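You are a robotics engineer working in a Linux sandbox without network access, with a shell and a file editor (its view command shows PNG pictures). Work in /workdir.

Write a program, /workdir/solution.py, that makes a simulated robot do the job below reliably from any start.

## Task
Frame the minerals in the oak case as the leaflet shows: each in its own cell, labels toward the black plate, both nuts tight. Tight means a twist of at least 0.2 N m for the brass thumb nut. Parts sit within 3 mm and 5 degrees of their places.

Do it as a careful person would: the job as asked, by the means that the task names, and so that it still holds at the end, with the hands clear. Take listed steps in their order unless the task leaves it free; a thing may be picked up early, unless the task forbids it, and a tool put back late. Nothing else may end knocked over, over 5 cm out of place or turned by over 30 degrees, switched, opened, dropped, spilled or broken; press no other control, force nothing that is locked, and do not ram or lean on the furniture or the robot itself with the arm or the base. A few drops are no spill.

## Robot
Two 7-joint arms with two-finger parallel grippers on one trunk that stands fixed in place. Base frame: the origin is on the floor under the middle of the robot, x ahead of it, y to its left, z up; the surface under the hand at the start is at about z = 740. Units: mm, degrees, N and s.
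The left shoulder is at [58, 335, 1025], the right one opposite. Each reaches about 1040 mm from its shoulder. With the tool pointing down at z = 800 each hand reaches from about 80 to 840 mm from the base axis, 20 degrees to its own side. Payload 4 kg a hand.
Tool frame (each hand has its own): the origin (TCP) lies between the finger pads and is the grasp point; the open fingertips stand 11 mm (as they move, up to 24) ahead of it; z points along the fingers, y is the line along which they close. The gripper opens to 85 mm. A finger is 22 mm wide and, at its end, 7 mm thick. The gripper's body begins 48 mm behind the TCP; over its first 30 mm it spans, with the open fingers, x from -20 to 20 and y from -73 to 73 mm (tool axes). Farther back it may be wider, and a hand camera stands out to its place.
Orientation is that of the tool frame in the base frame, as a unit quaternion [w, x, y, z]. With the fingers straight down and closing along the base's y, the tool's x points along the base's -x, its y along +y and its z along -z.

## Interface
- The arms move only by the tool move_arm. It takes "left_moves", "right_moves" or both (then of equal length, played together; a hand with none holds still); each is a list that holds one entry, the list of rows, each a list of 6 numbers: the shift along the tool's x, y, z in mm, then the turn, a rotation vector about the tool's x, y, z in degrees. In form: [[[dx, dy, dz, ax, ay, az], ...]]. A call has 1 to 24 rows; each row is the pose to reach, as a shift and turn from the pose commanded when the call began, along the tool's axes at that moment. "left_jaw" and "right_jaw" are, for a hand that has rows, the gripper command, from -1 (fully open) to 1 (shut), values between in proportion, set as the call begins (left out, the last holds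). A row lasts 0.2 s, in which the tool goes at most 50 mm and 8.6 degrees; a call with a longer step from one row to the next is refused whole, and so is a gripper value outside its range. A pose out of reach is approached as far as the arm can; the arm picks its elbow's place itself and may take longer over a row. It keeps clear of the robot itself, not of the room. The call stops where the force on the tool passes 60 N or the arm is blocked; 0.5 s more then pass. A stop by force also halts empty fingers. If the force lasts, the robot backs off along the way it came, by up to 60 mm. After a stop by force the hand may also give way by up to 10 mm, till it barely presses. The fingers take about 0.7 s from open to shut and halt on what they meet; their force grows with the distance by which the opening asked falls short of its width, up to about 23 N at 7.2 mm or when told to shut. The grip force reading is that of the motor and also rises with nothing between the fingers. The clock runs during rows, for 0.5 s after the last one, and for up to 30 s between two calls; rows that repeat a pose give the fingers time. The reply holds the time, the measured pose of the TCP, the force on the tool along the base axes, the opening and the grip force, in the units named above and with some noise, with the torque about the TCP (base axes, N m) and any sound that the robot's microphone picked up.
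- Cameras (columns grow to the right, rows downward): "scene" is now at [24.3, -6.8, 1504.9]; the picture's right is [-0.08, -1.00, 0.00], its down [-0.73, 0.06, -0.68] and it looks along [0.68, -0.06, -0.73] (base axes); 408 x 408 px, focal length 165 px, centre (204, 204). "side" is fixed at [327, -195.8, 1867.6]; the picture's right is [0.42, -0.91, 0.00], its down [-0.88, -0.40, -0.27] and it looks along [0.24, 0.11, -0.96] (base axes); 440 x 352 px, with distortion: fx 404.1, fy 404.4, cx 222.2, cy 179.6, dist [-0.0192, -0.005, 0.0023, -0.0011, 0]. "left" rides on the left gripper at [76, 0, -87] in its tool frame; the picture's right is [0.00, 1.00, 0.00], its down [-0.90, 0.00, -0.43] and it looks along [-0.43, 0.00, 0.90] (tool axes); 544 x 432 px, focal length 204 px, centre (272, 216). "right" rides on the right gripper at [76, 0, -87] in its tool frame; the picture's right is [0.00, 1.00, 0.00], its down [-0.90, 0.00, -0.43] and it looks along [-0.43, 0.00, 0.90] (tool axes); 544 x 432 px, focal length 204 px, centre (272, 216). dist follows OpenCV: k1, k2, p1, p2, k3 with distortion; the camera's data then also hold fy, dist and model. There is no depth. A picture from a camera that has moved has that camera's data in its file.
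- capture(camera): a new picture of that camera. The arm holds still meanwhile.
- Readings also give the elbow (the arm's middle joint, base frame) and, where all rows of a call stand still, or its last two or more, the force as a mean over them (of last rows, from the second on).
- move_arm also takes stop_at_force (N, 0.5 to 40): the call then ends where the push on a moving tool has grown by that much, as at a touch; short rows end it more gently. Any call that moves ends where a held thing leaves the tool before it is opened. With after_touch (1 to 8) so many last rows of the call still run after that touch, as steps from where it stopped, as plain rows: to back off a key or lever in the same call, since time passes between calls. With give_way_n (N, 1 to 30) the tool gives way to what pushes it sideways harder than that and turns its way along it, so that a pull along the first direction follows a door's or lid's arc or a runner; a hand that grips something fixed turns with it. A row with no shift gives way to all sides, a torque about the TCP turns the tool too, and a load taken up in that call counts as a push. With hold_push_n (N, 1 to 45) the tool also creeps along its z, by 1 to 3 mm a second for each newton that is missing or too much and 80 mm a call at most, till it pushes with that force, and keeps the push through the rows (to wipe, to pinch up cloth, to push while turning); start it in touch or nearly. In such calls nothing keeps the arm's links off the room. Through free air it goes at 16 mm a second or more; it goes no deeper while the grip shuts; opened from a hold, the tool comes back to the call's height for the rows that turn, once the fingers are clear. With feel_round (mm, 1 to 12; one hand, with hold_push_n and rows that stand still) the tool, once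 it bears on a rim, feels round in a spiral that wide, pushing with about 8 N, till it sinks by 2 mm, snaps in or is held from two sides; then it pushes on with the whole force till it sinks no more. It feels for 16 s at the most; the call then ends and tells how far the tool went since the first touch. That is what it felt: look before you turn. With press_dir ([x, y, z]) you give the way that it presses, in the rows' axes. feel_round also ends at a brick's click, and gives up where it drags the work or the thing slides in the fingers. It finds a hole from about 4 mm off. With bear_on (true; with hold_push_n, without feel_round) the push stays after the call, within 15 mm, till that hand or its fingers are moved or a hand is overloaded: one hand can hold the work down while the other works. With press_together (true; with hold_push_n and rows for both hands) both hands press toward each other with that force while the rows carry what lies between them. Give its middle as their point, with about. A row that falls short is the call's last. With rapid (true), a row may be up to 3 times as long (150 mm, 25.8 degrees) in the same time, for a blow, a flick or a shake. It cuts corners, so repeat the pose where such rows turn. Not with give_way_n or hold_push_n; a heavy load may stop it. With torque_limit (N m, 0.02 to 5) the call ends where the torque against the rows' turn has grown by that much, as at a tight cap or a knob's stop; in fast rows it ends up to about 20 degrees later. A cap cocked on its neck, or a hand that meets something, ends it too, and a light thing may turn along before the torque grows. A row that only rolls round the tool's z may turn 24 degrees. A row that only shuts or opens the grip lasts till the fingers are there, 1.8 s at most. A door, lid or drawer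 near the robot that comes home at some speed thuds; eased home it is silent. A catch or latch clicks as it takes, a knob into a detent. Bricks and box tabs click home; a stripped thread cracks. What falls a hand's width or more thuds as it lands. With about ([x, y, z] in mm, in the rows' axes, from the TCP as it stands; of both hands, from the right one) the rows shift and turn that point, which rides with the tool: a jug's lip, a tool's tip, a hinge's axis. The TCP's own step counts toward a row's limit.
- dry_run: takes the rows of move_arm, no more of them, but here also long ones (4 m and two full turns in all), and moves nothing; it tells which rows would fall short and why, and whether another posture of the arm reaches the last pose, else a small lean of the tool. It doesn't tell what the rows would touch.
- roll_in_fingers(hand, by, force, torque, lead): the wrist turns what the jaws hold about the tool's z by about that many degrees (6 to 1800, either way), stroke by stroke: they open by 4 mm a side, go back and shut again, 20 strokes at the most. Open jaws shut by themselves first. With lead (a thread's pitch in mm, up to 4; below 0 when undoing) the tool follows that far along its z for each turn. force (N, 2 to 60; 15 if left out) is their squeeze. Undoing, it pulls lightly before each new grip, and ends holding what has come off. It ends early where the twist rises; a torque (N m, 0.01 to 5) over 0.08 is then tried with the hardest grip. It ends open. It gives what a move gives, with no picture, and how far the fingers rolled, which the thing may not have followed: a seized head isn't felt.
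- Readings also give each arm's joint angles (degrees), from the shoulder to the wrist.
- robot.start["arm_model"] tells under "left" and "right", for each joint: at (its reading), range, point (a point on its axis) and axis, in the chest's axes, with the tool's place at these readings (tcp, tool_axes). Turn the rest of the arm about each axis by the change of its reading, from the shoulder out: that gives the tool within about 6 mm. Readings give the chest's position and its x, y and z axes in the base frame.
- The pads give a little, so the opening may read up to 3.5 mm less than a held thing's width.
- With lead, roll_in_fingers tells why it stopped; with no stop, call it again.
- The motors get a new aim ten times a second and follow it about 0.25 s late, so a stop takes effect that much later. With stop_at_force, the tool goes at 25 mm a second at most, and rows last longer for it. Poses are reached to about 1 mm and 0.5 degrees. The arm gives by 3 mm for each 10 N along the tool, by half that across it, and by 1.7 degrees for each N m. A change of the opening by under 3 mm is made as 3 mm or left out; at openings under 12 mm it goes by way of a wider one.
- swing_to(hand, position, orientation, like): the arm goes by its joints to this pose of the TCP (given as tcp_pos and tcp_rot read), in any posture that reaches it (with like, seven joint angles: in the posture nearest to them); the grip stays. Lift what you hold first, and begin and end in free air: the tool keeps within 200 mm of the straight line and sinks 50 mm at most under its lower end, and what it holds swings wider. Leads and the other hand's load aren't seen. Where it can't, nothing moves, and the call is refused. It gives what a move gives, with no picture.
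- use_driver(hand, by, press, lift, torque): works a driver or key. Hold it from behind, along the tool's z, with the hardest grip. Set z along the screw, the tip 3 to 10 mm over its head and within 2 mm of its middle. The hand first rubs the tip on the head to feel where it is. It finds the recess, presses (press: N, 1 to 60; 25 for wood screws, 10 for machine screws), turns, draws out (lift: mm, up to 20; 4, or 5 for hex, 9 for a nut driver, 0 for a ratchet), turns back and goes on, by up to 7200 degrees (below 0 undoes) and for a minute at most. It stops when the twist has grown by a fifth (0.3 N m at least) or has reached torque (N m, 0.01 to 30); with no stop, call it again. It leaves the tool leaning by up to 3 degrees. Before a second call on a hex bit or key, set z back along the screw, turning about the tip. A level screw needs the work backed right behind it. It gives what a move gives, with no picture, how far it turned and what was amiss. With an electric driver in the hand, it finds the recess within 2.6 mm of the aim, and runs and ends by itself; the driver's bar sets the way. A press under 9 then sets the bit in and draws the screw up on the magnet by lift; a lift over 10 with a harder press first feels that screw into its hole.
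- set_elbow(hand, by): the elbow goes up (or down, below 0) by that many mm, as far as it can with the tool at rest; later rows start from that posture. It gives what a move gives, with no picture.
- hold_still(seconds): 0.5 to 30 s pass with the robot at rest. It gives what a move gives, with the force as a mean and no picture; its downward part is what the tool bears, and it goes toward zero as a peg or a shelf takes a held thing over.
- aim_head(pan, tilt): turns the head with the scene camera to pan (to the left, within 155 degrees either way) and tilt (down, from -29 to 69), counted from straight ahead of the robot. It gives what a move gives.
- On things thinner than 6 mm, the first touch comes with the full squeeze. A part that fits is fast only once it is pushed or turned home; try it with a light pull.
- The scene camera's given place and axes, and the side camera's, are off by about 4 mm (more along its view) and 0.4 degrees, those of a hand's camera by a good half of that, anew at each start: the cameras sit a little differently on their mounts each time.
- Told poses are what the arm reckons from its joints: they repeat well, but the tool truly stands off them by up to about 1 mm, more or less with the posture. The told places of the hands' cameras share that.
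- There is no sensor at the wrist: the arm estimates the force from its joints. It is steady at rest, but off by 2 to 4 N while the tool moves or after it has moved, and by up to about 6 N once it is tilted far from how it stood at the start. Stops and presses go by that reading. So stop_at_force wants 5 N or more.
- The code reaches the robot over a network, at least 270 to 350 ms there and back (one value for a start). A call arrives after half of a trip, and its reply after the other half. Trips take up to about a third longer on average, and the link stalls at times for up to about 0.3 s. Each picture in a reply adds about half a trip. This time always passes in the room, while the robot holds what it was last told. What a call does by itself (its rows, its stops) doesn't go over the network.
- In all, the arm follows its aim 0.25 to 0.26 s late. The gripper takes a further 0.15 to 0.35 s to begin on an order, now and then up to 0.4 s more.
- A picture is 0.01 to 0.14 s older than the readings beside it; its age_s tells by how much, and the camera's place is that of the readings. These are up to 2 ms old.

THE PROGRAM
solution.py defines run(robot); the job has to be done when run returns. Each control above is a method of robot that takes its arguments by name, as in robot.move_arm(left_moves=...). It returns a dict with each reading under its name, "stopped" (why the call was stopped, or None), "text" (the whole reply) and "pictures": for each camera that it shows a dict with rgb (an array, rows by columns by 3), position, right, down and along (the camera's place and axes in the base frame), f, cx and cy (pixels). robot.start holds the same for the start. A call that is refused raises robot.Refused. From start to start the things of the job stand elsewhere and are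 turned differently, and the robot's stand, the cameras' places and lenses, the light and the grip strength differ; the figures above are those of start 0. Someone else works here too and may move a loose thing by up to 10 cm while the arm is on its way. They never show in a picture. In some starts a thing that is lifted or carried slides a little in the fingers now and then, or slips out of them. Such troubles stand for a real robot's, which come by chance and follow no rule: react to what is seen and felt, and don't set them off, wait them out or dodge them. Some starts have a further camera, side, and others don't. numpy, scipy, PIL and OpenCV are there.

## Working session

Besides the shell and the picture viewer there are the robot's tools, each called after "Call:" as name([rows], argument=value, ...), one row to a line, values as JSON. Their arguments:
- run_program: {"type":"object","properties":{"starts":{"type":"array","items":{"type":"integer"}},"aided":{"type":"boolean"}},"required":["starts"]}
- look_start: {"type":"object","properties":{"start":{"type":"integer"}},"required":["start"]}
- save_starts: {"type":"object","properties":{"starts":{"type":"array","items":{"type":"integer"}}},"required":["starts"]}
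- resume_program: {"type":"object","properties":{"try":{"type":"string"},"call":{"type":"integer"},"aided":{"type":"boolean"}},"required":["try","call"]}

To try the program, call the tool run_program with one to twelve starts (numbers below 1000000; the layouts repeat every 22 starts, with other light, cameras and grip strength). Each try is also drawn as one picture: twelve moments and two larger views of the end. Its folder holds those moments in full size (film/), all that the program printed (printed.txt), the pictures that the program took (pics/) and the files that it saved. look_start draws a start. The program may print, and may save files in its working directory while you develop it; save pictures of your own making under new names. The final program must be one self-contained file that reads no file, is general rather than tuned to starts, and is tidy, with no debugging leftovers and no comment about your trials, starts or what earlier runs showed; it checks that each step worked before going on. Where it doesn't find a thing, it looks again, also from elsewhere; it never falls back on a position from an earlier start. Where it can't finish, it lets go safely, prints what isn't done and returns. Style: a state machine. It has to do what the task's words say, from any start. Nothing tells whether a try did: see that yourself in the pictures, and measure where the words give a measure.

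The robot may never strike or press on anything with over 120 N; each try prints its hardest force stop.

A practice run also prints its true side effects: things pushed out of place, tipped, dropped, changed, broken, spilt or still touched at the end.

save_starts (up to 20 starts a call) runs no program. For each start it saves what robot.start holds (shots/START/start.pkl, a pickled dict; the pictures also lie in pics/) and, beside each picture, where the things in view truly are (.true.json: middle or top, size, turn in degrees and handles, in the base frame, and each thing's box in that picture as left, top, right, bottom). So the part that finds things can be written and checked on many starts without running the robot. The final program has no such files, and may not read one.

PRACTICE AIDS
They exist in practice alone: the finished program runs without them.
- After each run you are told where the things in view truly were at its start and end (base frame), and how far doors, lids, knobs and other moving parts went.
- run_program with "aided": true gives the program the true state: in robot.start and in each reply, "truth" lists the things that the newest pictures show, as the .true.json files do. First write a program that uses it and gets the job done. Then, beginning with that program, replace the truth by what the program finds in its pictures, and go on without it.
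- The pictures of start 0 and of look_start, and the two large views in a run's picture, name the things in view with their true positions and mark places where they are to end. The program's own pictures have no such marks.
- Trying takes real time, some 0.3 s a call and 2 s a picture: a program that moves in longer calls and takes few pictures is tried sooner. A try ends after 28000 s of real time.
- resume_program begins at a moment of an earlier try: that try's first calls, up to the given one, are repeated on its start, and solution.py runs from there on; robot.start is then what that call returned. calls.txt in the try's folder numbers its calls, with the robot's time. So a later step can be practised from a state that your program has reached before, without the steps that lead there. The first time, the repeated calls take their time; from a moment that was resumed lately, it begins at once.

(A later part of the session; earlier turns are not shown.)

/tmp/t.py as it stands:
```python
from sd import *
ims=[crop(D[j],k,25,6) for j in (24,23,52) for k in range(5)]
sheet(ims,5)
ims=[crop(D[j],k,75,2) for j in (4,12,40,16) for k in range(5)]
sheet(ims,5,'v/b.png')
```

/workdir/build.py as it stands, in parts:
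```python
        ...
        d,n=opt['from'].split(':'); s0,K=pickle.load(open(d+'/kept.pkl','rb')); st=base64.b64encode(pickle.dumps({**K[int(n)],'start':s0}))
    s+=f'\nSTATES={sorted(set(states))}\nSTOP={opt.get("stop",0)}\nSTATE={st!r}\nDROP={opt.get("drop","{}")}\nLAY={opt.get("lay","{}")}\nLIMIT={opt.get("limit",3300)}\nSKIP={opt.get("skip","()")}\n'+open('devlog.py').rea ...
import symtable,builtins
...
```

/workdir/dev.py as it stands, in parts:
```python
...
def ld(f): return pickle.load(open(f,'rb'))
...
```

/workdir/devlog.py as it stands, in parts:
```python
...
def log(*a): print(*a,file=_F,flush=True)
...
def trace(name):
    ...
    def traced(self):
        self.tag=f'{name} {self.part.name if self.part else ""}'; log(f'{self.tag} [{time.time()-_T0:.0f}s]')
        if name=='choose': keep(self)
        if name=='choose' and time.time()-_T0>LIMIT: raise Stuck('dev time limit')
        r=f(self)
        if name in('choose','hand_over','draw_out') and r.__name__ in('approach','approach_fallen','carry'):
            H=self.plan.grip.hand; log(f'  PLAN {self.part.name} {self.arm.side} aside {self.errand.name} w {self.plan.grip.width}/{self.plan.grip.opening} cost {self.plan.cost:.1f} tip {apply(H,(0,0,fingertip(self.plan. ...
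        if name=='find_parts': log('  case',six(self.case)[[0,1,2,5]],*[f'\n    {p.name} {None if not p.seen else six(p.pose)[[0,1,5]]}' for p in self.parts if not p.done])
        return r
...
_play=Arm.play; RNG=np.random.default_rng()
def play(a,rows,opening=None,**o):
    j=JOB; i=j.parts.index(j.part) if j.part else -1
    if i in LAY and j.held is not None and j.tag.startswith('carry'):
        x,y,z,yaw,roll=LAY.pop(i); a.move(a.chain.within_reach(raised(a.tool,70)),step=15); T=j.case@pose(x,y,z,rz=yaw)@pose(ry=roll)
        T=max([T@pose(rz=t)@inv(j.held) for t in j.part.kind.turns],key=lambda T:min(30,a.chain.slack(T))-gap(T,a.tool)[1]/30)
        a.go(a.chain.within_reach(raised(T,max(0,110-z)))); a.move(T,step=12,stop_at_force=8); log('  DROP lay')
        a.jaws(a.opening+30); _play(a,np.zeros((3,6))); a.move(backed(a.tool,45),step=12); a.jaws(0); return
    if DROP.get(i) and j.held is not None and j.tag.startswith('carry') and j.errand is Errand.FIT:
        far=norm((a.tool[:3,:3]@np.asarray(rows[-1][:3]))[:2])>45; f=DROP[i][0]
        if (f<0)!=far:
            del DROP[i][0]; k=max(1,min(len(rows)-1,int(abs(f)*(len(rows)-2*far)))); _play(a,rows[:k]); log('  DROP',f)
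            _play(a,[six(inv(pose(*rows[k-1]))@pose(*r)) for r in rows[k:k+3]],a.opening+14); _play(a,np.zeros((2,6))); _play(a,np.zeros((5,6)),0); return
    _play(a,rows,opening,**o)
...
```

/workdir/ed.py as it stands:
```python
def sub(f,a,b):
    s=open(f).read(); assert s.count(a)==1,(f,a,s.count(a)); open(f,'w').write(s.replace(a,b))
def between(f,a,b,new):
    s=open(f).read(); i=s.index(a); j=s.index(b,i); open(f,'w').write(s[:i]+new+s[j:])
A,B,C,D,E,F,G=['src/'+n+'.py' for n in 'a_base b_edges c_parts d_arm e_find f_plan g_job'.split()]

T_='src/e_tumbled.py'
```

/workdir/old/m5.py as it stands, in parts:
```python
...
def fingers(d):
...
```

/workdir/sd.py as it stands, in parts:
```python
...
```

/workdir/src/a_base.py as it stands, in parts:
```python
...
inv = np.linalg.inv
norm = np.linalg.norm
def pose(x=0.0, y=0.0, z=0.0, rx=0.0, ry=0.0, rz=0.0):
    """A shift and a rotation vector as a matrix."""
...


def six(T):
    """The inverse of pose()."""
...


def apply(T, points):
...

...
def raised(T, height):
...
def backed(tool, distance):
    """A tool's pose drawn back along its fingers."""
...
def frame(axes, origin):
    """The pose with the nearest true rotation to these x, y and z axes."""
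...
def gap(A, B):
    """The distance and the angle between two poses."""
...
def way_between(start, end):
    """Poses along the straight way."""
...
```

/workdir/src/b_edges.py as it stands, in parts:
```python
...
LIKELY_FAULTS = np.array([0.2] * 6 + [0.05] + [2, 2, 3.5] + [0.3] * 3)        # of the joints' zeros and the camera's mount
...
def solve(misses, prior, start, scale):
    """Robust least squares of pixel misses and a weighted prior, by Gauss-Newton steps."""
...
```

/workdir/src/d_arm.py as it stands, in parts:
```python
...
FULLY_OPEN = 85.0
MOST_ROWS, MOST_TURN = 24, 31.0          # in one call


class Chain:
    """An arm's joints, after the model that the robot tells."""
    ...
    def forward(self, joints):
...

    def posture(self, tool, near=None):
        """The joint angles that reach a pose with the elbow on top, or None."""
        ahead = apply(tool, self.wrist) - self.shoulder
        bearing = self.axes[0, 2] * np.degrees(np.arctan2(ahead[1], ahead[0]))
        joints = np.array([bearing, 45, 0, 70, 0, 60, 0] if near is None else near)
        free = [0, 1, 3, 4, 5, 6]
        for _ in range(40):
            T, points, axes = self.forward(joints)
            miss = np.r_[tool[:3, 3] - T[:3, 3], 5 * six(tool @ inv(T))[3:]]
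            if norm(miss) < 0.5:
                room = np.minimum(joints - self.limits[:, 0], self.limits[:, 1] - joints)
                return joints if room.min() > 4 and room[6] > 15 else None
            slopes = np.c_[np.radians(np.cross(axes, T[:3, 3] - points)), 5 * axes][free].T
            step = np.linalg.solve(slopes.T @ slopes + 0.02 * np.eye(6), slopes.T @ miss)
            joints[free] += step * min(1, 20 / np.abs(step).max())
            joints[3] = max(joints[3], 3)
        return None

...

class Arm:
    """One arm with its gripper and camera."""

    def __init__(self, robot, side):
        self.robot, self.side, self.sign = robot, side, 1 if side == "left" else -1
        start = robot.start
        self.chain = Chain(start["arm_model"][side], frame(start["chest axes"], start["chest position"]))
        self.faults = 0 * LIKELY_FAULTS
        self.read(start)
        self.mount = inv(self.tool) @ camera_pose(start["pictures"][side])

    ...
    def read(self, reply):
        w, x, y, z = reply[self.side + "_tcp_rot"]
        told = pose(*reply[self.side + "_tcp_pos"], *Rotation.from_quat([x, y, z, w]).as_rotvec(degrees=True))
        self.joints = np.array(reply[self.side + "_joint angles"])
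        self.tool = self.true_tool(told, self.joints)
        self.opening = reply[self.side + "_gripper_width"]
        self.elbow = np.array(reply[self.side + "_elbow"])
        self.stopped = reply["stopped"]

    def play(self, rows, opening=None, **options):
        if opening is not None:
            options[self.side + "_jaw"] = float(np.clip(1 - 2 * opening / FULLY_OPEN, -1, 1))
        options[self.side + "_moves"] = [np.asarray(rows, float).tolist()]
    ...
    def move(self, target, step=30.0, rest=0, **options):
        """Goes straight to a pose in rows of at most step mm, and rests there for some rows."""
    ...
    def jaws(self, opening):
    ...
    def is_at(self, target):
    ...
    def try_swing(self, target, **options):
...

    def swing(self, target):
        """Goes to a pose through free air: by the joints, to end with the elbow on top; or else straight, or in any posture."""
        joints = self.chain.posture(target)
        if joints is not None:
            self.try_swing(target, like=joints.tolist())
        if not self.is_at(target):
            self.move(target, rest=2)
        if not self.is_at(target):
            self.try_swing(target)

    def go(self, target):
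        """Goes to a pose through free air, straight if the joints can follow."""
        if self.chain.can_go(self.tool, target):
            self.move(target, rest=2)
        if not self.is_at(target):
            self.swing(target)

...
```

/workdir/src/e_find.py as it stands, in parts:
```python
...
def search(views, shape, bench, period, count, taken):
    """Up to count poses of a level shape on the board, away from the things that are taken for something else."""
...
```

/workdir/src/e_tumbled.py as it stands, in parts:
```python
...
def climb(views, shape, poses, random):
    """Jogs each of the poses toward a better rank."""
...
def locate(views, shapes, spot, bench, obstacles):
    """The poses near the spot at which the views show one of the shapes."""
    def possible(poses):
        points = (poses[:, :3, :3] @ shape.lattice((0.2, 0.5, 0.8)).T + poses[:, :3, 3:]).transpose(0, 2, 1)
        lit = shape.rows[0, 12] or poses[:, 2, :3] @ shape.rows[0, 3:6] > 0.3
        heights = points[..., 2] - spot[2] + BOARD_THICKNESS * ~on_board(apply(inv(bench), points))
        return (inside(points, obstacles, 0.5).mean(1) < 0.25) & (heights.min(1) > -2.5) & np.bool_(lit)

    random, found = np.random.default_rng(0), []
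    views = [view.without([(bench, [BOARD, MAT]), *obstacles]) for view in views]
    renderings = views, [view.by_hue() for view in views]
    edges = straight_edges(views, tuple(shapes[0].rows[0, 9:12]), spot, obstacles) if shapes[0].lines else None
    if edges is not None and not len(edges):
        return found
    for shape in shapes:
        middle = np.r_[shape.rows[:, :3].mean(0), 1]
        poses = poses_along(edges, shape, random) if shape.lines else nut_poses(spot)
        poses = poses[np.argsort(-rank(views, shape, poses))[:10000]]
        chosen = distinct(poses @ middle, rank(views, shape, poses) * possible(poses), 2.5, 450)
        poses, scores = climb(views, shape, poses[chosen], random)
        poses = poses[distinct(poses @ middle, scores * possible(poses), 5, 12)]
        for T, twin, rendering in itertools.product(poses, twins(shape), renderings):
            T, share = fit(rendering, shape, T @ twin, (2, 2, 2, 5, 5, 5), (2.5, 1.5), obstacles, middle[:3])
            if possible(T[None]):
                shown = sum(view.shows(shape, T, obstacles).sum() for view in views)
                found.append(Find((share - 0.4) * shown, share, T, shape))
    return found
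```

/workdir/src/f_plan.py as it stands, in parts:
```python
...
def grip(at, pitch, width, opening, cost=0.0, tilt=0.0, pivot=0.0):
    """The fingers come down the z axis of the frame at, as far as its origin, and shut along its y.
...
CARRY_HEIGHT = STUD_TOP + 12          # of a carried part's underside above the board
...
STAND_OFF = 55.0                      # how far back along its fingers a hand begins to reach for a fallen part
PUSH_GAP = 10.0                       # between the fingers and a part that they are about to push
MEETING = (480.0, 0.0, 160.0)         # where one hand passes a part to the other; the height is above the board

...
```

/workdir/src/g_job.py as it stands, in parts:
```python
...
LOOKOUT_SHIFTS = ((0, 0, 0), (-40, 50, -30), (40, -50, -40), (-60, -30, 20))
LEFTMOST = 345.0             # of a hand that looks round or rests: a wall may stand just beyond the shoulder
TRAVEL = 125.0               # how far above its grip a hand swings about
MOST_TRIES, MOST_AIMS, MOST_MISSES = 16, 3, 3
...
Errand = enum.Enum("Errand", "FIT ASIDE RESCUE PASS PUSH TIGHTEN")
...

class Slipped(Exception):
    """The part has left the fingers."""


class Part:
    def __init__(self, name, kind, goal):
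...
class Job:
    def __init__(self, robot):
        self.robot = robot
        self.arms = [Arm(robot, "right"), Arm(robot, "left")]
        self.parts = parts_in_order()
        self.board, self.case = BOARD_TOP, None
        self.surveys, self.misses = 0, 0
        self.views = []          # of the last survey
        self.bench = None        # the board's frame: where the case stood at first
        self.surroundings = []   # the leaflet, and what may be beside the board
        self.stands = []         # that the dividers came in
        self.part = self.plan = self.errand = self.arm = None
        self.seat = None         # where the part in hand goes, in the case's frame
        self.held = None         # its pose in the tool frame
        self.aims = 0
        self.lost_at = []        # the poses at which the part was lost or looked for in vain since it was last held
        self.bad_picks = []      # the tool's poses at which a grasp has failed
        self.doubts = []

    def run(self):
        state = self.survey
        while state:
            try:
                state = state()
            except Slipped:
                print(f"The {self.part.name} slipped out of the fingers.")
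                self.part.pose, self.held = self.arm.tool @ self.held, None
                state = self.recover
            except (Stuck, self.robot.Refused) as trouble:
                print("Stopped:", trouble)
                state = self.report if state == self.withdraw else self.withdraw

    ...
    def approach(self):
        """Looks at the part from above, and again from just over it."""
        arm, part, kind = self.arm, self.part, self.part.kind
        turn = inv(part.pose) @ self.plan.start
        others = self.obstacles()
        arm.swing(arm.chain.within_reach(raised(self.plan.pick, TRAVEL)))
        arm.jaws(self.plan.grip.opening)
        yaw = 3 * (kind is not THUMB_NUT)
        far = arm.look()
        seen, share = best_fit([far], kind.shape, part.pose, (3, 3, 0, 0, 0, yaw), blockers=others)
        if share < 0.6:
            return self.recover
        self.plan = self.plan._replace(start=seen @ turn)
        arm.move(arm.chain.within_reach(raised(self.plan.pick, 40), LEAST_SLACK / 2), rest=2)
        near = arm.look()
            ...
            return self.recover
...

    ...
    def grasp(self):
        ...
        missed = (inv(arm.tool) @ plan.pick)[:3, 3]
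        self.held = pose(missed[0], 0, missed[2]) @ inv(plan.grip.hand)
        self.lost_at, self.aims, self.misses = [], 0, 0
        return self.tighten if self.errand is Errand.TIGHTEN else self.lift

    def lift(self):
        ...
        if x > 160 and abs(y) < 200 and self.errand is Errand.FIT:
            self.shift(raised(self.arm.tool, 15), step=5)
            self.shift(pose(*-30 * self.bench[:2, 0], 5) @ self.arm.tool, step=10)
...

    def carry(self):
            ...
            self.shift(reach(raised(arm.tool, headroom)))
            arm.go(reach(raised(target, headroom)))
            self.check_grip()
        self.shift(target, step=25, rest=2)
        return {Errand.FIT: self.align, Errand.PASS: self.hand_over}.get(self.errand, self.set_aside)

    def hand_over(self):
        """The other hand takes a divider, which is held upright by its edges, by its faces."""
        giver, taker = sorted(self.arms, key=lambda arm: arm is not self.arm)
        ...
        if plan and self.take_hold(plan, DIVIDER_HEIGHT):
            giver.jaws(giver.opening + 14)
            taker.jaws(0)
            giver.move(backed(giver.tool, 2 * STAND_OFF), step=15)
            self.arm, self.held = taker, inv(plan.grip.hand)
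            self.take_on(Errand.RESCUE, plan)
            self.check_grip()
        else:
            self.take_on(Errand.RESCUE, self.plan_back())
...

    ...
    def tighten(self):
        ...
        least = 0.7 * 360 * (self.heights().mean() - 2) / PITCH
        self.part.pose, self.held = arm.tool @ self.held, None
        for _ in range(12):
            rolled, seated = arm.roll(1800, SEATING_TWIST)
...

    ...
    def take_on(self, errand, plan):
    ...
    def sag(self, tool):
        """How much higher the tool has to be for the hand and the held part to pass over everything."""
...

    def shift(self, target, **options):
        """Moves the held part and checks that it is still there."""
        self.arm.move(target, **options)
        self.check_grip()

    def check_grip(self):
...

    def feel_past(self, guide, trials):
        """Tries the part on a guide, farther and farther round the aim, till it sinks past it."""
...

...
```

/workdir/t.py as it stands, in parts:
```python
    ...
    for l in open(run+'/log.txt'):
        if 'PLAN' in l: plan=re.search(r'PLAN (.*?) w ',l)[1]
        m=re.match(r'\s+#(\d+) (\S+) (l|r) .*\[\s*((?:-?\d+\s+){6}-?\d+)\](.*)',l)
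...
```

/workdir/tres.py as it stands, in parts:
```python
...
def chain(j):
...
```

```bash
cd /workdir && sed -i "s/PLAN (.\*?) w /PLAN (.*?) (w|cost) /" t.py && python t.py
```

```text
044_start219 319 go<carry [-23.  31. -38. 111. -40.   5.  27.] [-383.  505.  639.] [-175.  405.  425.] [-571.  403.  276.] [ 254.  420. 1388.] was blocked (upper arm on something outside) 
044_start219 320 swing<go<carry [-45.  25. -64. 119. -15. -20.  33.] [-465.  537.  660.] [-248.  407.  473.] [-573.  402.  276.] [ 176.  459. 1409.] was blocked (upper arm on something outside) 
044_start219 321 swing<go<carry [-38.  27. -53. 119. -26. -20.  18.] [-438.  532.  653.] [-231.  419.  444.] [-572.  402.  276.] [ 202.  451. 1402.] was blocked (upper arm on something outside) 
044_start219 322 carry [-40.  27. -52. 121. -22. -24.  16.] [-442.  536.  653.] [-240.  433.  436.] [-572.  402.  276.] [ 198.  456. 1402.] was blocked (upper arm on something outside) 
044_start219 323 set_aside [-39.  27. -51. 122. -23. -26.  15.] [-440.  534.  653.] [-243.  430.  431.] [-572.  402.  276.] [ 200.  454. 1402.] was blocked (upper arm on something outside) 
044_start219 324 set_aside [-39.  28. -49. 124. -24. -30.  14.] [-435.  539.  650.] [-249.  439.  416.] [-572.  402.  276.] [ 205.  458. 1399.] was blocked (upper arm on something outside) 
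044_start219 439 go<carry [-36.  33. -59. 104. -42. -10.  15.] [-405.  553.  632.] [-166.  409.  485.] [-572.  403.  276.] [ 237.  469. 1381.] was blocked (upper arm on something outside) 
034_start3 237 go<look_round<recover [-38.  38. -46.  95.   5.  55.  84.] [-261.  567.  611.] [ -8. 459. 458.] [-473.  424.  276.] [ 256.  493. 1359.] was blocked (upper arm on something outside) 
034_start7 160 go<look_round<recover [-38.  44. -37.  84.   0.  64.  98.] [-230.  594.  581.] [ 43. 545. 434.] [-470.  432.  276.] [ 284.  514. 1330.] ed in row 3 (left hand): the arm was blocked 
037_start3 317 go<look_round<seek [-31.  60. -73.  83.  39.  61.  48.] [-151.  590.  492.] [ 51. 355. 437.] [-472.  424.  276.] [ 364.  525. 1240.] ed in row 5 (left hand): the arm was blocked 
037_start3 328 go<look_round<seek [-29.  67. -73.  61.  38.  78.  69.] [-124.  588.  446.] [140. 418. 437.] [-472.  424.  276.] [ 391.  525. 1195.] ed in row 3 (left hand): the arm was blocked 
037_start3 330 go<look_round<seek [-29.  66. -72.  65.  38.  73.  63.] [-127.  587.  453.] [128. 403. 432.] [-472.  424.  276.] [ 389.  524. 1201.] ed in row 3 (left hand): the arm was blocked 
037_start3 332 go<look_round<seek [-29.  65. -71.  69.  37.  70.  58.] [-129.  586.  459.] [114. 390. 426.] [-472.  424.  276.] [ 386.  522. 1208.] ed in row 2 (left hand): the arm was blocked 

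034_start7 158 go<look_round<recover amethyst left aside False [-36.  46. -38.  79.   2.  68. 102.] [-216.  591.  571.] [ 65. 536. 440.] [-470.  432.  276.]
042_start17 199 hand_over short divider left aside PASS [-19.  62.  -2. 131. -92.  89. 103.] [-191.  570.  473.] [-252.  532.  167.] [-539.  441.  276.]
037_start3 326 go<look_round<seek malachite left aside FIT [-24.  70. -74.  48.  40.  88.  82.] [-103.  561.  426.] [178. 420. 443.] [-472.  424.  276.]
044_start217 304 hand_over short divider left aside PASS [-13.  61.   6. 128.  87. -96.  98.] [-159.  559.  479.] [-212.  567.  169.] [-518.  477.  276.]
043_start201 246 hand_over short divider left aside PASS [-23.  61.  -4. 114. -69.  89.  84.] [-120.  542.  481.] [-86. 525. 169.] [-469.  426.  277.]
044_start219 325 jaws<release amethyst left aside RESCUE [-39.  28. -50. 124. -23. -30.  14.] [-435.  539.  650.] [-249.  435.  418.] [-572.  402.  276.]
037_start3 214 go<look_round<seek pyrite left aside FIT [-37.  30. -61. 121.  25.  25.  19.] [-301.  537.  643.] [-150.  351.  440.] [-473.  424.  276.]
037_start3 373 go<look_round<seek malachite left aside RESCUE [-28.  42. -16.  79. -14.  69. 114.] [-215.  536.  590.] [ 59. 557. 437.] [-472.  424.  276.]
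044_start211 455 release lapis left aside RESCUE [ -6.  57. -16.  78. -39.  55. 118.] [-228.  527.  506.] [  0. 478. 296.] [-573.  461.  276.]
034_start7 212 go<look_round<recover malachite left aside False [-16.  57. -37.  55.   6.  79.  97.] [-125.  506.  508.] [163. 403. 437.] [-468.  433.  276.]
034_start7 264 go<look_round<recover jasper left aside False [-17.  50. -42.  72.   6.  70.  97.] [-157.  505.  549.] [ 98. 353. 445.] [-468.  433.  276.]
034_start3 239 go<look_round<recover rose quartz left aside False [-69.  13. -57. 137. -25.  23.  78.] [-439.  504.  688.] [-249.  476.  438.] [-475.  422.  276.]
034_start3 211 go<look_round<recover malachite left aside False [-17.  56. -37.  56.   6.  78.  97.] [-133.  501.  515.] [156. 400. 444.] [-471.  425.  276.]
034_start7 238 go<look_round<recover rose quartz left aside False [-15.  53. -46.  69.  11.  72.  94.] [-141.  497.  532.] [106. 325. 441.] [-468.  433.  276.]
034_start7 290 go<look_round<recover lapis left aside False [-14.  57. -40.  57.   8.  78.  96.] [-123.  494.  508.] [155. 365. 436.] [-468.  433.  276.]
043_start205 224 take_hold<grasp short divider left aside FIT [-14.  46. -10.  99. -26.  15.  58.] [-168.  484.  569.] [ 15. 454. 316.] [-466.  433.  276.]
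044_start217 155 swing<survey short divider right aside RESCUE [ -6.   7.  -3. 121.  -3.  22.   6.] [-467.  482.  694.] [-219.  487.  500.] [-518.  477.  276.]

037_start3 88 go<look_round<seek l amethyst left aside FIT [ 75.  64.  82.  77. -40.  80. -71.] [-389.   47.  455.]
043_start205 178 swing<go<carry r short divider right aside PASS [-41.  62. -80. 119. -27.  -7. 176.] [-263. -500.  479.]
037_start3 315 go<look_round<seek l malachite left aside FIT [-16.  70. -75.  50.  40.  87.  80.] [-87. 508. 426.]
037_start3 381 go<look_round<seek l malachite left aside RESCUE [ 69.  61.  79.  82. -35.  76. -73.] [-354.   67.  474.]
037_start3 212 go<look_round<seek l pyrite left aside FIT [-17.  65. -70.  62.  34.  81.  80.] [-102.  511.  459.]
034_start3 141 go<look_round<recover l short divider left aside False [ 63.  67.  66.  43. -32.  89. -84.] [-312.   63.  435.]
034_start7 140 go<look_round<recover l short divider left aside False [ 57.  69.  65.  34. -32.  94. -87.] [-268.   86.  421.]
034_start3 83 go<look_round<recover r short divider right aside False [ 42.  69.  62.  31. -31.  94. -88.] [-202.   -5.  422.]
034_start7 82 go<look_round<recover r short divider right aside False [ 42.  69.  62.  30. -31.  94. -88.] [-197.    5.  421.]
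034_start7 193 go<look_round<recover r pyrite right aside False [-10.  63. -59.  54.  25.  82.  87.] [-155. -330.  471.]
042_start19 144 carry l short divider left aside FIT [ 84.  56.  63.  88. -44.  40. -16.] [-473.  123.  507.]
034_start3 59 go<look_round<recover r long divider right aside False [ 74.  59.  59.  60. -23.  79. -85.] [-386.   99.  488.]
034_start7 58 go<look_round<recover r long divider right aside False [ 54.  68.  53.  29. -22.  94. -91.] [-256.   64.  429.]
```

```bash
cd /workdir && grep -B14 -A6 "#144 " runs/042_start19/log.txt | sed -E 's/ +/ /g; s/F \[[^]]*\]//' | cut -c1-230; grep -B6 -A3 "#178 " runs/043_start205/log.txt | sed -E 's/ +/ /g; s/F \[[^]]*\]//' | cut -c1-200; cat /tmp/outD.txt
```

```text
 pic42 best SHORT_DIVIDER share 1.00 n 108 d [-0.55 0.03 0. 0. 0. -0.03] at [757.78 21.11 748.08 0.08]
 #134 approach l 354.5 [757.9 51. 817.8] [-23.4 -23.5 -87.6]  w 17.9 0.0 [ 10 72 -2 30 -28 74 87] 
 pic43 approach SHORT_DIVIDER share 1.00 n 104 d [ 0.13 -0.16 0. 0. 0. 0.23] at [757.9 20.96 748.08 0.31]
grasp short divider [589s]
 #136 take_hold<grasp l 357.8 [757.6 49.9 778.1] [-23.4 -23.5 -87.6]  w 17.9 0.0 [ 9 75 -3 31 -28 70 89] 
 #137 jaws<take_hold<grasp l 360.1 [757.5 49.9 778.1] [-23.5 -23.5 -87.6]  w 3.9 34.1 [ 9 75 -3 31 -28 70 89] 
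lift short divider [594s]
 #138 lift l 361.9 [757.4 49.7 793.2] [-23.4 -23.5 -87.6]  w 3.9 34.3 [ 9 74 -3 31 -28 72 88] 
 #139 lift l 363.8 [727. 49.9 798.1] [-23.5 -23.4 -87.6]  w 3.9 34.7 [ 9 68 -4 45 -28 64 91] 
carry short divider [601s]
 #140 carry l 365.7 [728.1 50.1 861.9] [-23.4 -23.4 -87.7]  w 3.9 33.5 [ 9 64 -4 42 -27 71 87] 
 #141 carry l 367.8 [668.3 7.1 864.9] [-16. -27.4 -58.1]  w 3.9 33.7 [ 20 47 2 79 -36 36 66] 
 #142 carry l 370.0 [609.3 -36. 867.1] [ -8. -29.3 -28.7]  w 3.9 33.6 [ 52 42 28 92 -43 23 30] 
 #143 keep_elbow_up<carry l 371.6 [608.9 -35.9 867.5] [ -8. -29.3 -28.7]  w 3.9 33.8 [ 48 41 22 92 -34 21 23] 
 #144 carry l 373.8 [549.1 -79.4 870.1] [ -0.3 -30. 0.6]  w 3.9 34.0 [ 84 56 63 88 -44 40 -16] 
 #145 keep_elbow_up<carry l 377.2 [549.6 -79.6 869.9] [ -0.3 -30. 0.6]  w 3.9 34.0 [ 63 43 21 87 15 32 -62] 
align short divider [620s]
 pic44 see_part SHORT_DIVIDER share 1.00 n 62 d [ 0. -0.16 -0.22 -0.64 0. 0.24] inhand [ 0. -0.41 -0.13 -0.64 0. 0.24] seat [ 1.02 -0.05 85.82 -0.57 -0.4 0.4 ] TRUE tilt 1 foot 85 yaw 0
 pic44 refit_case CASE share 0.97 n 463 d [ 0.02 1.04 0.36 0. 0. -0.08] at [ 578.77 -139.26 748.44 0.1 ]
 #147 align l 380.8 [549.2 -76.9 829.3] [ -0.1 -30.5 0.1]  w 3.9 33.8 [ 64 47 23 90 16 26 -64] 
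 pic45 see_part SHORT_DIVIDER share 1.00 n 62 d [0.01 0. 0.01 0.02 0. 0.04] inhand [ 0.01 -0.41 -0.12 -0.63 0. 0.28] seat [-0.67 -0.06 45.04 -0.08 -0.09 0.2 ] TRUE tilt 0 foot 44 yaw -0
 #173 carry r 541.3 [689.9 -66.7 856.7] [ 0.4 1. 121.7]  w 22.0 21.9 [23 64 0 35 0 82 99] 
 #174 carry r 542.9 [679.5 -70.8 955.7] [ 0.6 1.1 121.7]  w 22.0 22.2 [22 60 -1 25 1 96 99] 
 REFUSED swing_to it found no way there; nothing moved {'hand': 'right', 'position': [505.0254676190584, -33.4698624717069, 1018.5191459190455], 'orientation': [np.float64(0.12278780396897267), np.flo
 #175 swing<go<carry r 545.5 [635.9 -61.3 971.5] [ -4.6 -27. 127.4]  w 22.0 21.5 [ 12 36 -11 75 -7 52 112] 
 #176 swing<go<carry r 547.5 [592.5 -52.6 987. ] [ -9.7 -56.5 128.5]  w 22.0 22.1 [-15 32 -40 102 -30 21 148] 
 #177 keep_elbow_up<swing<go r 549.5 [592.3 -52.2 986.8] [ -9.7 -56.3 128.6]  w 22.0 21.7 [ -2 28 -20 102 -52 28 167] 
 #178 swing<go<carry r 552.1 [ 548.7 -43. 1002.9] [-15.1 -86.5 125.5]  w 22.0 21.7 [-41 62 -80 119 -27 -7 176] 
 #179 keep_elbow_up<swing<go r 557.5 [ 548.3 -42.8 1002.9] [-15.1 -86.5 125.7]  w 22.0 21.9 [-28 39 -47 119 75 -30 62] 
 #180 swing<go<carry r 559.5 [ 505.3 -33.6 1018.2] [ -20.7 -116.3 116.3]  w 22.0 22.1 [-30 55 -44 126 72 -55 94] 
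 #181 keep_elbow_up<swing<go r 561.9 [ 505.1 -33.4 1018.5] [ -20.7 -116.4 116.4]  w 22.0 22.2 [ -3 44 -6 127 70 -83 83] 
```

```bash
cd /workdir && cat > t.py <<'E'
from tjob import *
def follow(ch,q,end,damp=0.02):
    q=q.copy()
    for tool in way_between(ch.forward(q)[0],end):
        for _ in range(20):
            T, points, axes = ch.forward(q)
            miss = np.r_[tool[:3, 3] - T[:3, 3], 5 * six(tool @ inv(T))[3:]]
            if norm(miss)<.5: break
            S = np.c_[np.radians(np.cross(axes, T[:3, 3] - points)), 5 * axes].T
            step = np.linalg.solve(S.T @ S + damp * np.eye(7), S.T @ miss); q+=step*min(1,20/abs(step).max())
    return q
out=[]
for run in sorted(glob.glob('runs/04[2-4]*')):
    s0,K=ld(run+'/kept.pkl')
    ch={s[0]:Chain(s0['arm_model'][s],frame(s0['chest axes'],s0['chest position'])) for s in('left','right')}; last={}
    for l in open(run+'/log.txt'):
        if 'PLAN' in l: plan=re.search(r'PLAN (.*?) (w|cost) ',l)[1]
        m=re.match(r'\s+#(\d+) (\S+) (l|r) .*\[\s*((?:-?\d+\s+){6}-?\d+)\](.*)',l)
        if m:
            q=np.array(m[4].split(),float); p=last.get(m[3]); last[m[3]]=q
            if p is not None and m[2] in('carry','go<carry') and abs(q[2]-p[2])>9:
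                out.append((abs(q[2]-p[2]),run[5:],m[1],plan,p,q,follow(ch[m[3]],p,ch[m[3]].forward(q)[0]).round()))
print(len(out))
for o in sorted(out,key=lambda o:-o[0])[:28]: print(*o[1:4],*[x.astype(int) for x in o[4:]])
E
python t.py
```

```text
298
043_start205 228 short divider left aside FIT [-10  37  -3  97 -26  27  54] [ 76  48  48  88 -23  40 -33] [ 76  48  49  88 -24  40 -32]
043_start210 207 short divider left aside FIT [ -6  44  -4  83 -22  36  55] [ 76  51  43  77 -21  43 -33] [ 76  51  42  77 -20  43 -33]
044_start220 290 short divider left aside FIT [ -3  40  -1  90 -23  30  49] [ 76  50  45  81 -22  42 -34] [ 76  50  45  81 -22  42 -34]
042_start18 87 short divider right aside FIT [ 26  21  22 115 -33  24  41] [ 78  29  66 118 -31  30  -5] [ 73  25  57 118 -19  27 -16]
044_start216 82 short divider right aside FIT [ 26  20  22 115 -33  24  40] [ 78  29  66 118 -31  30  -6] [ 73  25  57 118 -19  27 -18]
042_start15 85 short divider right aside FIT [ 26  31  15 108 -40  21  47] [ 72  40  58 112 -48  28   8] [ 68  37  50 112 -37  24  -2]
042_start10 153 short divider left aside FIT [ 31  33  19 105 -36  22  37] [ 73  44  61 107 -47  33   2] [ 68  40  51 107 -34  28  -9]
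042_start20 151 short divider left aside FIT [ 32  33  19 107 -37  21  38] [ 75  44  61 109 -48  32   2] [ 70  40  52 109 -36  27  -9]
043_start203 84 short divider right aside FIT [ 29  24  22 111 -35  26  44] [ 77  31  64 115 -34  30   0] [ 73  28  56 115 -23  27 -10]
043_start204 118 short divider right aside FIT [ 16  27  13 103 -30  30  46] [ 63  30  55 111 -33  30   7] [ 56  26  43 111 -19  27  -6]
043_start208 148 short divider left aside FIT [ 31  33  19 106 -38  21  39] [ 73  44  61 107 -47  33   2] [ 69  40  52 107 -35  28  -8]
044_start213 116 short divider right aside FIT [ 26  32  16 108 -40  21  46] [ 72  40  58 112 -48  28   8] [ 68  37  50 112 -37  24  -2]
044_start218 177 short divider left aside FIT [ 32  32  19 107 -38  21  39] [ 75  44  61 108 -47  32   2] [ 71  40  52 108 -35  28  -8]
042_start1 151 short divider left aside FIT [ 36  34  17 103 -36  23  39] [ 78  44  58 105 -45  32   2] [ 74  40  49 105 -33  28  -8]
042_start19 144 short divider left aside FIT [ 48  41  22  92 -34  21  23] [ 84  56  63  88 -44  40 -16] [ 81  52  55  88 -33  36 -24]
042_start7 88 short divider right aside FIT [ 21  28  13 102 -32  32  48] [ 67  30  54 111 -34  30   8] [ 60  27  43 111 -21  27  -4]
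042_start1 85 short divider right aside FIT [ 34  27  23 106 -34  29  40] [ 78  35  63 109 -36  34  -1] [ 73  31  54 109 -24  31 -11]
043_start211 86 short divider right aside FIT [  8  28  11 103 -32  31  52] [ 53  28  51 112 -34  27  12] [ 46  25  41 112 -22  24   1]
044_start218 465 obsidian left aside RESCUE [ 39  27  20 106   4  31  51] [ 80  40  60 124  17   9  15] [ 80  40  60 124  17   9  15]
044_start220 168 short divider right aside FIT [ 18  26  14 104 -33  31  51] [ 63  28  54 113 -34  28  10] [ 56  25  44 113 -22  25  -1]
043_start205 86 short divider right aside FIT [ 22  28  14 102 -33  31  49] [ 67  30  53 111 -33  29   8] [ 61  27  44 111 -22  27  -2]
044_start215 83 short divider right aside FIT [ 14  28  12 101 -32  32  50] [ 58  29  51 110 -33  29   9] [ 52  26  41 110 -22  26  -1]
044_start221 86 short divider right aside FIT [ 35  27  24 106 -33  28  39] [ 78  35  63 109 -36  34  -2] [ 73  31  54 109 -25  31 -12]
042_start21 83 short divider right aside FIT [ 15  33  12 106 -39  23  52] [ 58  36  50 113 -45  24  14] [ 54  34  44 113 -37  21   6]
043_start208 236 short divider left aside FIT [ 22  32  14 107 -38  21  45] [ 69  41  52 106 -35  29  -9] [ 69  41  52 106 -34  29 -10]
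044_start211 82 short divider right aside FIT [  8  28  12 103 -33  32  53] [ 53  28  50 112 -33  28  12] [ 47  26  40 112 -22  26   2]
043_start201 111 short divider right aside FIT [ 22  33  12 104 -39  25  55] [ 64  36  49 113 -47  24  19] [ 60  34  42 113 -37  21  10]
044_start200 227 amethyst left aside RESCUE [  4  35  15  97  29  32 -11] [ 31  47  52 110  54   1 -29] [ 31  47  52 110  54   1 -29]
```

```bash
cd /workdir && grep -A1 -B1 "REFUSED" runs/04[0-4]*/log.txt runs/03[5-9]*/log.txt | sed -E 's/ +/ /g; s/F \[[^]]*\]//; s/np.float64//g; s/(\.[0-9]{2})[0-9]+/\1/g; s/.log.txt//; s/runs.//; s/.orientation.*like/like/; s/swing_to it found no way there; nothing moved//' | cut -c1-190
```

```text
043_start205- #174 carry r 542.9 [679.5 -70.8 955.7] [ 0.6 1.1 121.7]  w 22.0 22.2 [22 60 -1 25 1 96 99] 
043_start205: REFUSED  {'hand': 'right', 'position': [505.02, -33.46, 1018.51], like': [0.71, 43.67, 0.0, 127.40, 69.49, -86.84, 81.64]}
043_start205- #175 swing<go<carry r 545.5 [635.9 -61.3 971.5] [ -4.6 -27. 127.4]  w 22.0 21.5 [ 12 36 -11 75 -7 52 112] 
--
044_start219- #319 go<carry l 970.9 [630.2 180.5 954. ] [-28.5 -34.8 7.8]  w 8.0 24.0 [-23 31 -38 111 -40 5 27] stopped in row 5 (left hand): the arm was blocked (upper arm on something outs
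044_start219: REFUSED  {'hand': 'left', 'position': [636.62, 344.99, 884.78], like': [-7.68, 43.54, 0.0, 134.65, -167.08, 63.24, 89.82]}
044_start219- #320 swing<go<carry l 976.2 [ 647.5 209.9 1099.2] [-14.3 -66.1 -14.9]  w 8.0 23.7 [-45 25 -64 119 -15 -20 33] stopped in row 1 (left hand): the arm was blocked (upper arm on so
--
037_start3- #390 carry l 1205.5 [604.8 256.1 963.5] [ 0.9 3.4 -13.7]  w 24.5 44.0 [ 8 39 -1 66 1 79 5] 
037_start3: REFUSED  {'hand': 'left', 'position': [631.79, 269.91, 948.54], like': [12.16, 23.05, 0.0, 117.98, 112.17, 12.57, -124.55]}
037_start3-withdraw malachite [1766s]
--
037_start3- #391 carry l 1207.4 [ 603.8 256.4 1013.4] [ 0.9 3.6 -13.7]  w 24.5 44.0 [ 8 37 0 59 1 87 5] 
037_start3: REFUSED  {'hand': 'left', 'position': [631.79, 269.91, 917.76], like': [12.16, 26.93, 0.0, 119.96, 131.99, 15.72, -144.96]}
```

```bash
cd /workdir && cat > t.py <<'E'
from ed import *
import re
between(D,'    def posture(self, tool, near=None):','class Arm:','''    def follow(self, tool, joints, free):
        """The joint angles that reach a pose with the least turning of the free ones, or None."""
        joints = np.array(joints, float)
        for _ in range(40):
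            T, points, axes = self.forward(joints)
            miss = np.r_[tool[:3, 3] - T[:3, 3], 5 * six(tool @ inv(T))[3:]]
            if norm(miss) < 0.5:
                room = np.minimum(joints - self.limits[:, 0], self.limits[:, 1] - joints)
                return joints if room.min() > 4 and room[6] > 15 else None
            slopes = np.c_[np.radians(np.cross(axes, T[:3, 3] - points)), 5 * axes][free].T
            step = np.linalg.solve(slopes.T @ slopes + 0.02 * np.eye(len(free)), slopes.T @ miss)
            joints[free] += step * min(1, 20 / np.abs(step).max())
            joints[3] = max(joints[3], 3)
        return None

    def posture(self, tool):
        """The joint angles that reach a pose with the elbow on top, or None."""
        ahead = apply(tool, self.wrist) - self.shoulder
        bearing = self.axes[0, 2] * np.degrees(np.arctan2(ahead[1], ahead[0]))
        return self.follow(tool, [bearing, 45, 0, 70, 0, 60, 0], ELBOW_ON_TOP)

    def can_go(self, start, end):
        """Whether the joints can follow the straight way between two poses, and the elbow won't drift out to the wall."""
        steady = drifting = self.posture(start)
        for tool in way_between(start, end):
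            if steady is not None:
                steady, drifting = self.follow(tool, steady, ELBOW_ON_TOP), self.follow(tool, drifting, ALL_JOINTS)
            if steady is None or abs(steady[5]) < 15 or drifting is None or self.forward(drifting)[1][3, 1] > LEFTMOST + 60:
                return False
        return True


class Slipped(Exception):
    """The part has left the fingers."""


''')
sub(D,'''MOST_ROWS, MOST_TURN = 24, 31.0          # in one call
''','''MOST_ROWS, MOST_TURN = 24, 31.0          # in one call
LEFTMOST = 345.0             # of a hand that looks round or rests: a wall may stand just beyond the shoulder
ALL_JOINTS, ELBOW_ON_TOP = [0, 1, 2, 3, 4, 5, 6], [0, 1, 3, 4, 5, 6]
''')
sub(G,'''LEFTMOST = 345.0             # of a hand that looks round or rests: a wall may stand just beyond the shoulder
''','')
sub(G,'''class Slipped(Exception):
    """The part has left the fingers."""


''','')
sub(D,'''        self.faults = 0 * LIKELY_FAULTS
''','''        self.faults = 0 * LIKELY_FAULTS
        self.gripped = None      # the width of what the fingers hold
''')
sub(D,'''        self.stopped = reply["stopped"]
''','''        self.stopped = reply["stopped"]
        if self.gripped and self.opening < self.gripped / 2:
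            self.gripped = None
            raise Slipped
''')
between(D,'    def swing(self, target):','    def go(self','''    def swing(self, target):
        """Goes to a pose through free air by the joints, with the elbow on top: at once or in stages. Failing that, as it can."""
        for tool in [target, *way_between(self.tool, target)[2::2]]:
            joints = self.chain.posture(tool)
            if joints is not None:
                self.try_swing(tool, like=joints.tolist())
            if self.is_at(target):
                return
        if not self.stopped:
            self.move(target, rest=2)
        if not self.is_at(target):
            self.try_swing(target)

''')
between(G,'    def shift(self','    def feel_past','''    def hold(self, held):
        """Notes how the part lies in the fingers, or with None that they are about to let go."""
        self.held = held
        self.arm.gripped = None if held is None else self.plan.grip.width

''')
sub(G,'''        self.held = pose(missed[0], 0, missed[2]) @ inv(plan.grip.hand)
''','''        self.hold(pose(missed[0], 0, missed[2]) @ inv(plan.grip.hand))
''')
sub(G,'''            taker.jaws(0)
            giver.move(backed(giver.tool, 2 * STAND_OFF), step=15)
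            self.arm, self.held = taker, inv(plan.grip.hand)
            self.take_on(Errand.RESCUE, plan)
            self.check_grip()
''','''            taker.jaws(0)
            giver.move(backed(giver.tool, 2 * STAND_OFF), step=15)
            self.arm = taker
            self.take_on(Errand.RESCUE, plan)
            self.hold(inv(plan.grip.hand))
''')
sub(G,'''            giver.jaws(giver.opening + 14)
''','''            self.hold(None)
            giver.jaws(giver.opening + 14)
''')
sub(G,'''        self.part.pose, self.held = arm.tool @ self.held, None
        for''','''        self.part.pose = arm.tool @ self.held
        self.hold(None)
        for''')
sub(G,'''        self.held = None
        arm.jaws(arm.opening + 8)''','''        self.hold(None)
        arm.jaws(arm.opening + 8)''')
sub(G,'''            arm.go(reach(raised(target, headroom)))
            self.check_grip()
        self.shift(target, step=25, rest=2)
''','''            arm.go(reach(raised(target, headroom)))
        if not arm.stopped:
            arm.move(target, step=25, rest=2)
        if max(gap(arm.tool, target)) > 25:
            below = raised(arm.tool @ self.held, self.sag(arm.tool) - CARRY_HEIGHT)
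            self.take_on(Errand.RESCUE, self.plan._replace(place=below))
''')
sub(G,'''        self.check_grip()
''','')
sub(G,'except (Stuck, self.robot.Refused) as trouble:','except Exception as trouble:')
sub(T_,'''        poses, scores = climb(views, shape, poses[chosen], random)
''','''        if not chosen:
            continue
        poses, scores = climb(views, shape, poses[chosen], random)
''')
sub(F,'MEETING = (480.0, 0.0, 160.0)   ','MEETING = (480.0, -30.0, 160.0) ')
s=open(G).read(); out=[]
for f in re.split(r'(?=\n    def )',s):
    out.append(f.replace('self.shift(','arm.move(' if re.search(r'\n        arm(, \w+)* = self\.arm',f) else 'self.arm.move('))
open(G,'w').write(''.join(out))
sub('devlog.py','''        a.jaws(a.opening+30); _play(a,np.zeros((3,6)))''','''        a.jaws(a.opening+30); _play(a,np.zeros((3,6)))''')
sub('devlog.py','''        r=f(self)
''','''        try: r=f(self)
        except Slipped: log('  SLIPPED'); raise
        except Stuck as e: log('  STUCK',e); raise
        except Exception: log(traceback.format_exc()); print(traceback.format_exc()[-900:]); raise
''')
E
python t.py; python build.py; grep -n "shift(" src/g_job.py; grep -n -A22 "def carry" src/g_job.py; cat /tmp/outD.txt | head -80
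```

```text
undefined set() {'start', 'tag'} unused set() set()
2190 lines
252:    def carry(self):
253-        """Takes the part over everything to where the camera sees its place past it."""
254-        self.use(self.plan.arm)
255-        arm, reach = self.arm, self.arm.chain.within_reach
256-        if self.sag(arm.tool) > 0:
257-            arm.move(reach(raised(arm.tool, self.sag(arm.tool)), LEAST_SLACK / 2), step=15)
258-        target = self.over_seat(self.part.kind.guides[0] + 45 if self.errand is Errand.FIT else 0)
259-        target = reach(raised(target, max(0, self.sag(target))), LEAST_SLACK)
260-        headroom = max(0, *map(self.sag, way_between(arm.tool, target)))
261-        if not arm.chain.can_go(arm.tool, target):
262-            headroom += 50 + (self.errand not in (Errand.FIT, Errand.ASIDE)) * np.abs(self.load()).max() / 2
263-        if headroom > 8:
264-            arm.move(reach(raised(arm.tool, headroom)))
265-            arm.go(reach(raised(target, headroom)))
266-        if not arm.stopped:
267-            arm.move(target, step=25, rest=2)
268-        if max(gap(arm.tool, target)) > 25:
269-            below = raised(arm.tool @ self.held, self.sag(arm.tool) - CARRY_HEIGHT)
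270-            self.take_on(Errand.RESCUE, self.plan._replace(place=below))
271-        return {Errand.FIT: self.align, Errand.PASS: self.hand_over}.get(self.errand, self.set_aside)
272-
273-    def hand_over(self):
274-        """The other hand takes a divider, which is held upright by its edges, by its faces."""
```

```bash
cd /workdir && grep -h -E "^  #" runs/0[34]*/log.txt | grep -i "stopped" | sed -E 's/^ +#[0-9]+ ([a-z_]+)[^ ]* .*(stopped.*)/\1 \2/; s/in row [0-9]+ //; s/\((left|right) hand\)//; s/[0-9.]+/N/g' | cut -c1-130 | sort | uniq -c | sort -rn | head -40; cat tr.sh treg.py
```

```text
    244 feel_past stopped : TOUCH 
     81 lower stopped : TOUCH 
     56 set_aside stopped : TOUCH 
     29 lower_to stopped : TOUCH 
     24 set_in stopped : TOUCH 
     22 carry stopped : the held thing left the tool 
     15 drag stopped : TOUCH 
      8 lift stopped : the held thing left the tool 
      8 grasp stopped : TOUCH 
      5 go stopped : the arm was blocked 
      3 push stopped : TOUCH 
      3 go stopped : the arm was blocked (upper arm on something outside) 
      3 carry stopped : TOUCH 
      2 swing stopped : the arm was blocked (upper arm on something outside) 
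      2 set_aside stopped : the arm was blocked (upper arm on something outside) 
      2 rise stopped : the held thing left the tool 
      1 work_in stopped : TOUCH 
      1 withdraw stopped : TOUCH 
      1 take_hold stopped : TOUCH 
      1 settle stopped : the held thing left the tool 
      1 carry stopped : the arm was blocked (upper arm on something outside) 
      1 align stopped : TOUCH 
export OMP_NUM_THREADS=1; (python treg.py "$2" 0 2 "${3:-pass}" > /tmp/a$1.txt 2>&1 & python treg.py "$2" 1 2 "${3:-pass}" >/tmp/b$1.txt 2>&1; wait); sort -n /tmp/a$1.txt /tmp/b$1.txt > reg_$1.out; grep -v " ok " reg_$1.out; grep -c " ok " reg_$1.out
"""treg.py make | KIND part nparts [patch-code] : locator regression"""
from tjob import *
def kindof(n): return 'long' if 'long' in n else 'short' if 'short' in n else 'front' if 'glazed' in n else 'nut' if 'nut' in n else 'tile'
if sys.argv[1]=='make':
    import tloc; out=[]
    for j,d in enumerate(tloc.D):
        obs,board=tloc.known(d); out.append(dict(run=d['run'],i=d['i'],kind=kindof(d['t']['name']),spot=np.r_[d['spot'],board],bench=at_height(obs[0][0],board),obs=obs,t=d['t'],all=d['all']))
    for r in sorted(glob.glob('runs/0[3-9]*')):
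        if r<'runs/036' or not os.path.exists(r+'/log.pkl'): continue
        L=ld(r+'/log.pkl'); seen=[]
        for i,g in enumerate(L):
            if 'locate' not in g: continue
            pn=g['tag'].split(' ',1)[1]; spot,obs=g['locate'][:2]; A=[t for h in L[i:i+5] for t in h['truth'] or []]
            others=g['locate'][3] if len(g['locate'])>3 else [o for o in obs if len(o[1])==1 and o[1][0][0][0]==-2]
            T=[t for t in A if pn.split()[-1][:4] in t['name'] and pn[:4] in t['name'] and not (kindof(pn) in('short','nut') and any(norm((t['centre']-o[0][:3,3])[:2])<5 and abs(t['foot_top_z'][0]-o[0][2,3])<3 and (kindof(pn)=='nut' or abs(wrap(t['yaw']+90-yaw_of(o[0]),180))<5) for o in others))]
            if not T: continue
            t=min(T,key=lambda t:norm(t['centre']-spot))
            if norm((t['centre']-spot)[:2])>110 or sum(norm(np.subtract(t['centre'],c))<3 for c in seen)>=2: continue
            seen.append(t['centre']); out.append(dict(run=r,i=i,kind=kindof(pn),spot=spot,bench=at_height(obs[1][0],spot[2]),obs=obs,t=t,all=[t]))
    pickle.dump(out,open('reg.pkl','wb')); print({k:sum(d['kind']==k for d in out) for k in('long','short','tile','front','nut')}); sys.exit()
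SH={'long':LONG,'short':SHORT,'tile':SPECIMEN,'front':GLAZED,'nut':THUMB_NUT}; SH={k:v.tumbled for k,v in SH.items()}
if sys.argv[4:]: exec(sys.argv[4])
P=functools.lru_cache(1)(pics); R=[(j,d) for j,d in enumerate(ld('reg.pkl')) if (j in eval(sys.argv[1]+',') if sys.argv[1][0].isdigit() else re.search(sys.argv[1],d['kind']))]
for j,d in R[int(sys.argv[2])::int(sys.argv[3])]:
    d['obs'][0]=(d['obs'][0][0],CASE.boxes)
    V=[logview(g) for g in P(d['run'])[d['i']:d['i']+5]]; t0=time.time(); r=sorted(locate(V,SH[d['kind']],d['spot'],d['bench'],d['obs']),key=lambda e:-e.merit); c=(0,0,d['t']['size'][2]/2)
    if d['kind']=='tile': st=STONES[d['t']['name'][:-9]]; r=sorted([e._replace(merit=e.merit*(1+.3*shows_stone(V,e.pose,st))) for e in r if e.share>.45],key=lambda e:-e.merit)
    def who(T):
        p=apply(T,c); t=min(d['all'],key=lambda t:norm(t['centre']-p)); return t,norm(t['centre']-p)
    r=[e._replace(pose=stood_up(e.pose)) if e.shape in FEET else e for e in r]
    r=[e for e in r if who(e[2])[0]==d['t'] or who(e[2])[1]>25 or not who(e[2])[0].get('tilt')]; err=lambda e:norm(apply(e[2],c)-d['t']['centre'])
    f=lambda e:f"{e[0]:.0f}/{e[1]:.2f} e{err(e):.1f} t{lean_of(e[2]):.0f}"+'*'*int(d['kind']=='tile' and shows_stone(V,e.pose,st))+(str(apply(inv(d['obs'][0][0])@e[2],c).round().astype(int)) if err(e)>35 else '')
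    ok=r and err(r[0])<3.2 and abs(lean_of(r[0][2])-d['t'].get('tilt',0))<6; far=[e for e in r if err(e)>70]
    print(j,d['run'][5:].replace('start',''),d['i'],d['t']['name'][:5],d['t'].get('tilt'),'ok ' if ok and r[0][1]>.62 else 'WEAK' if ok else 'BAD',' | '.join(map(f,r[:1]+[e for e in r if e[2][:3,2]@r[0][2][:3,2]<.9][:1]+far[:1])),f'{time.time()-t0:.0f}s',flush=True)
```

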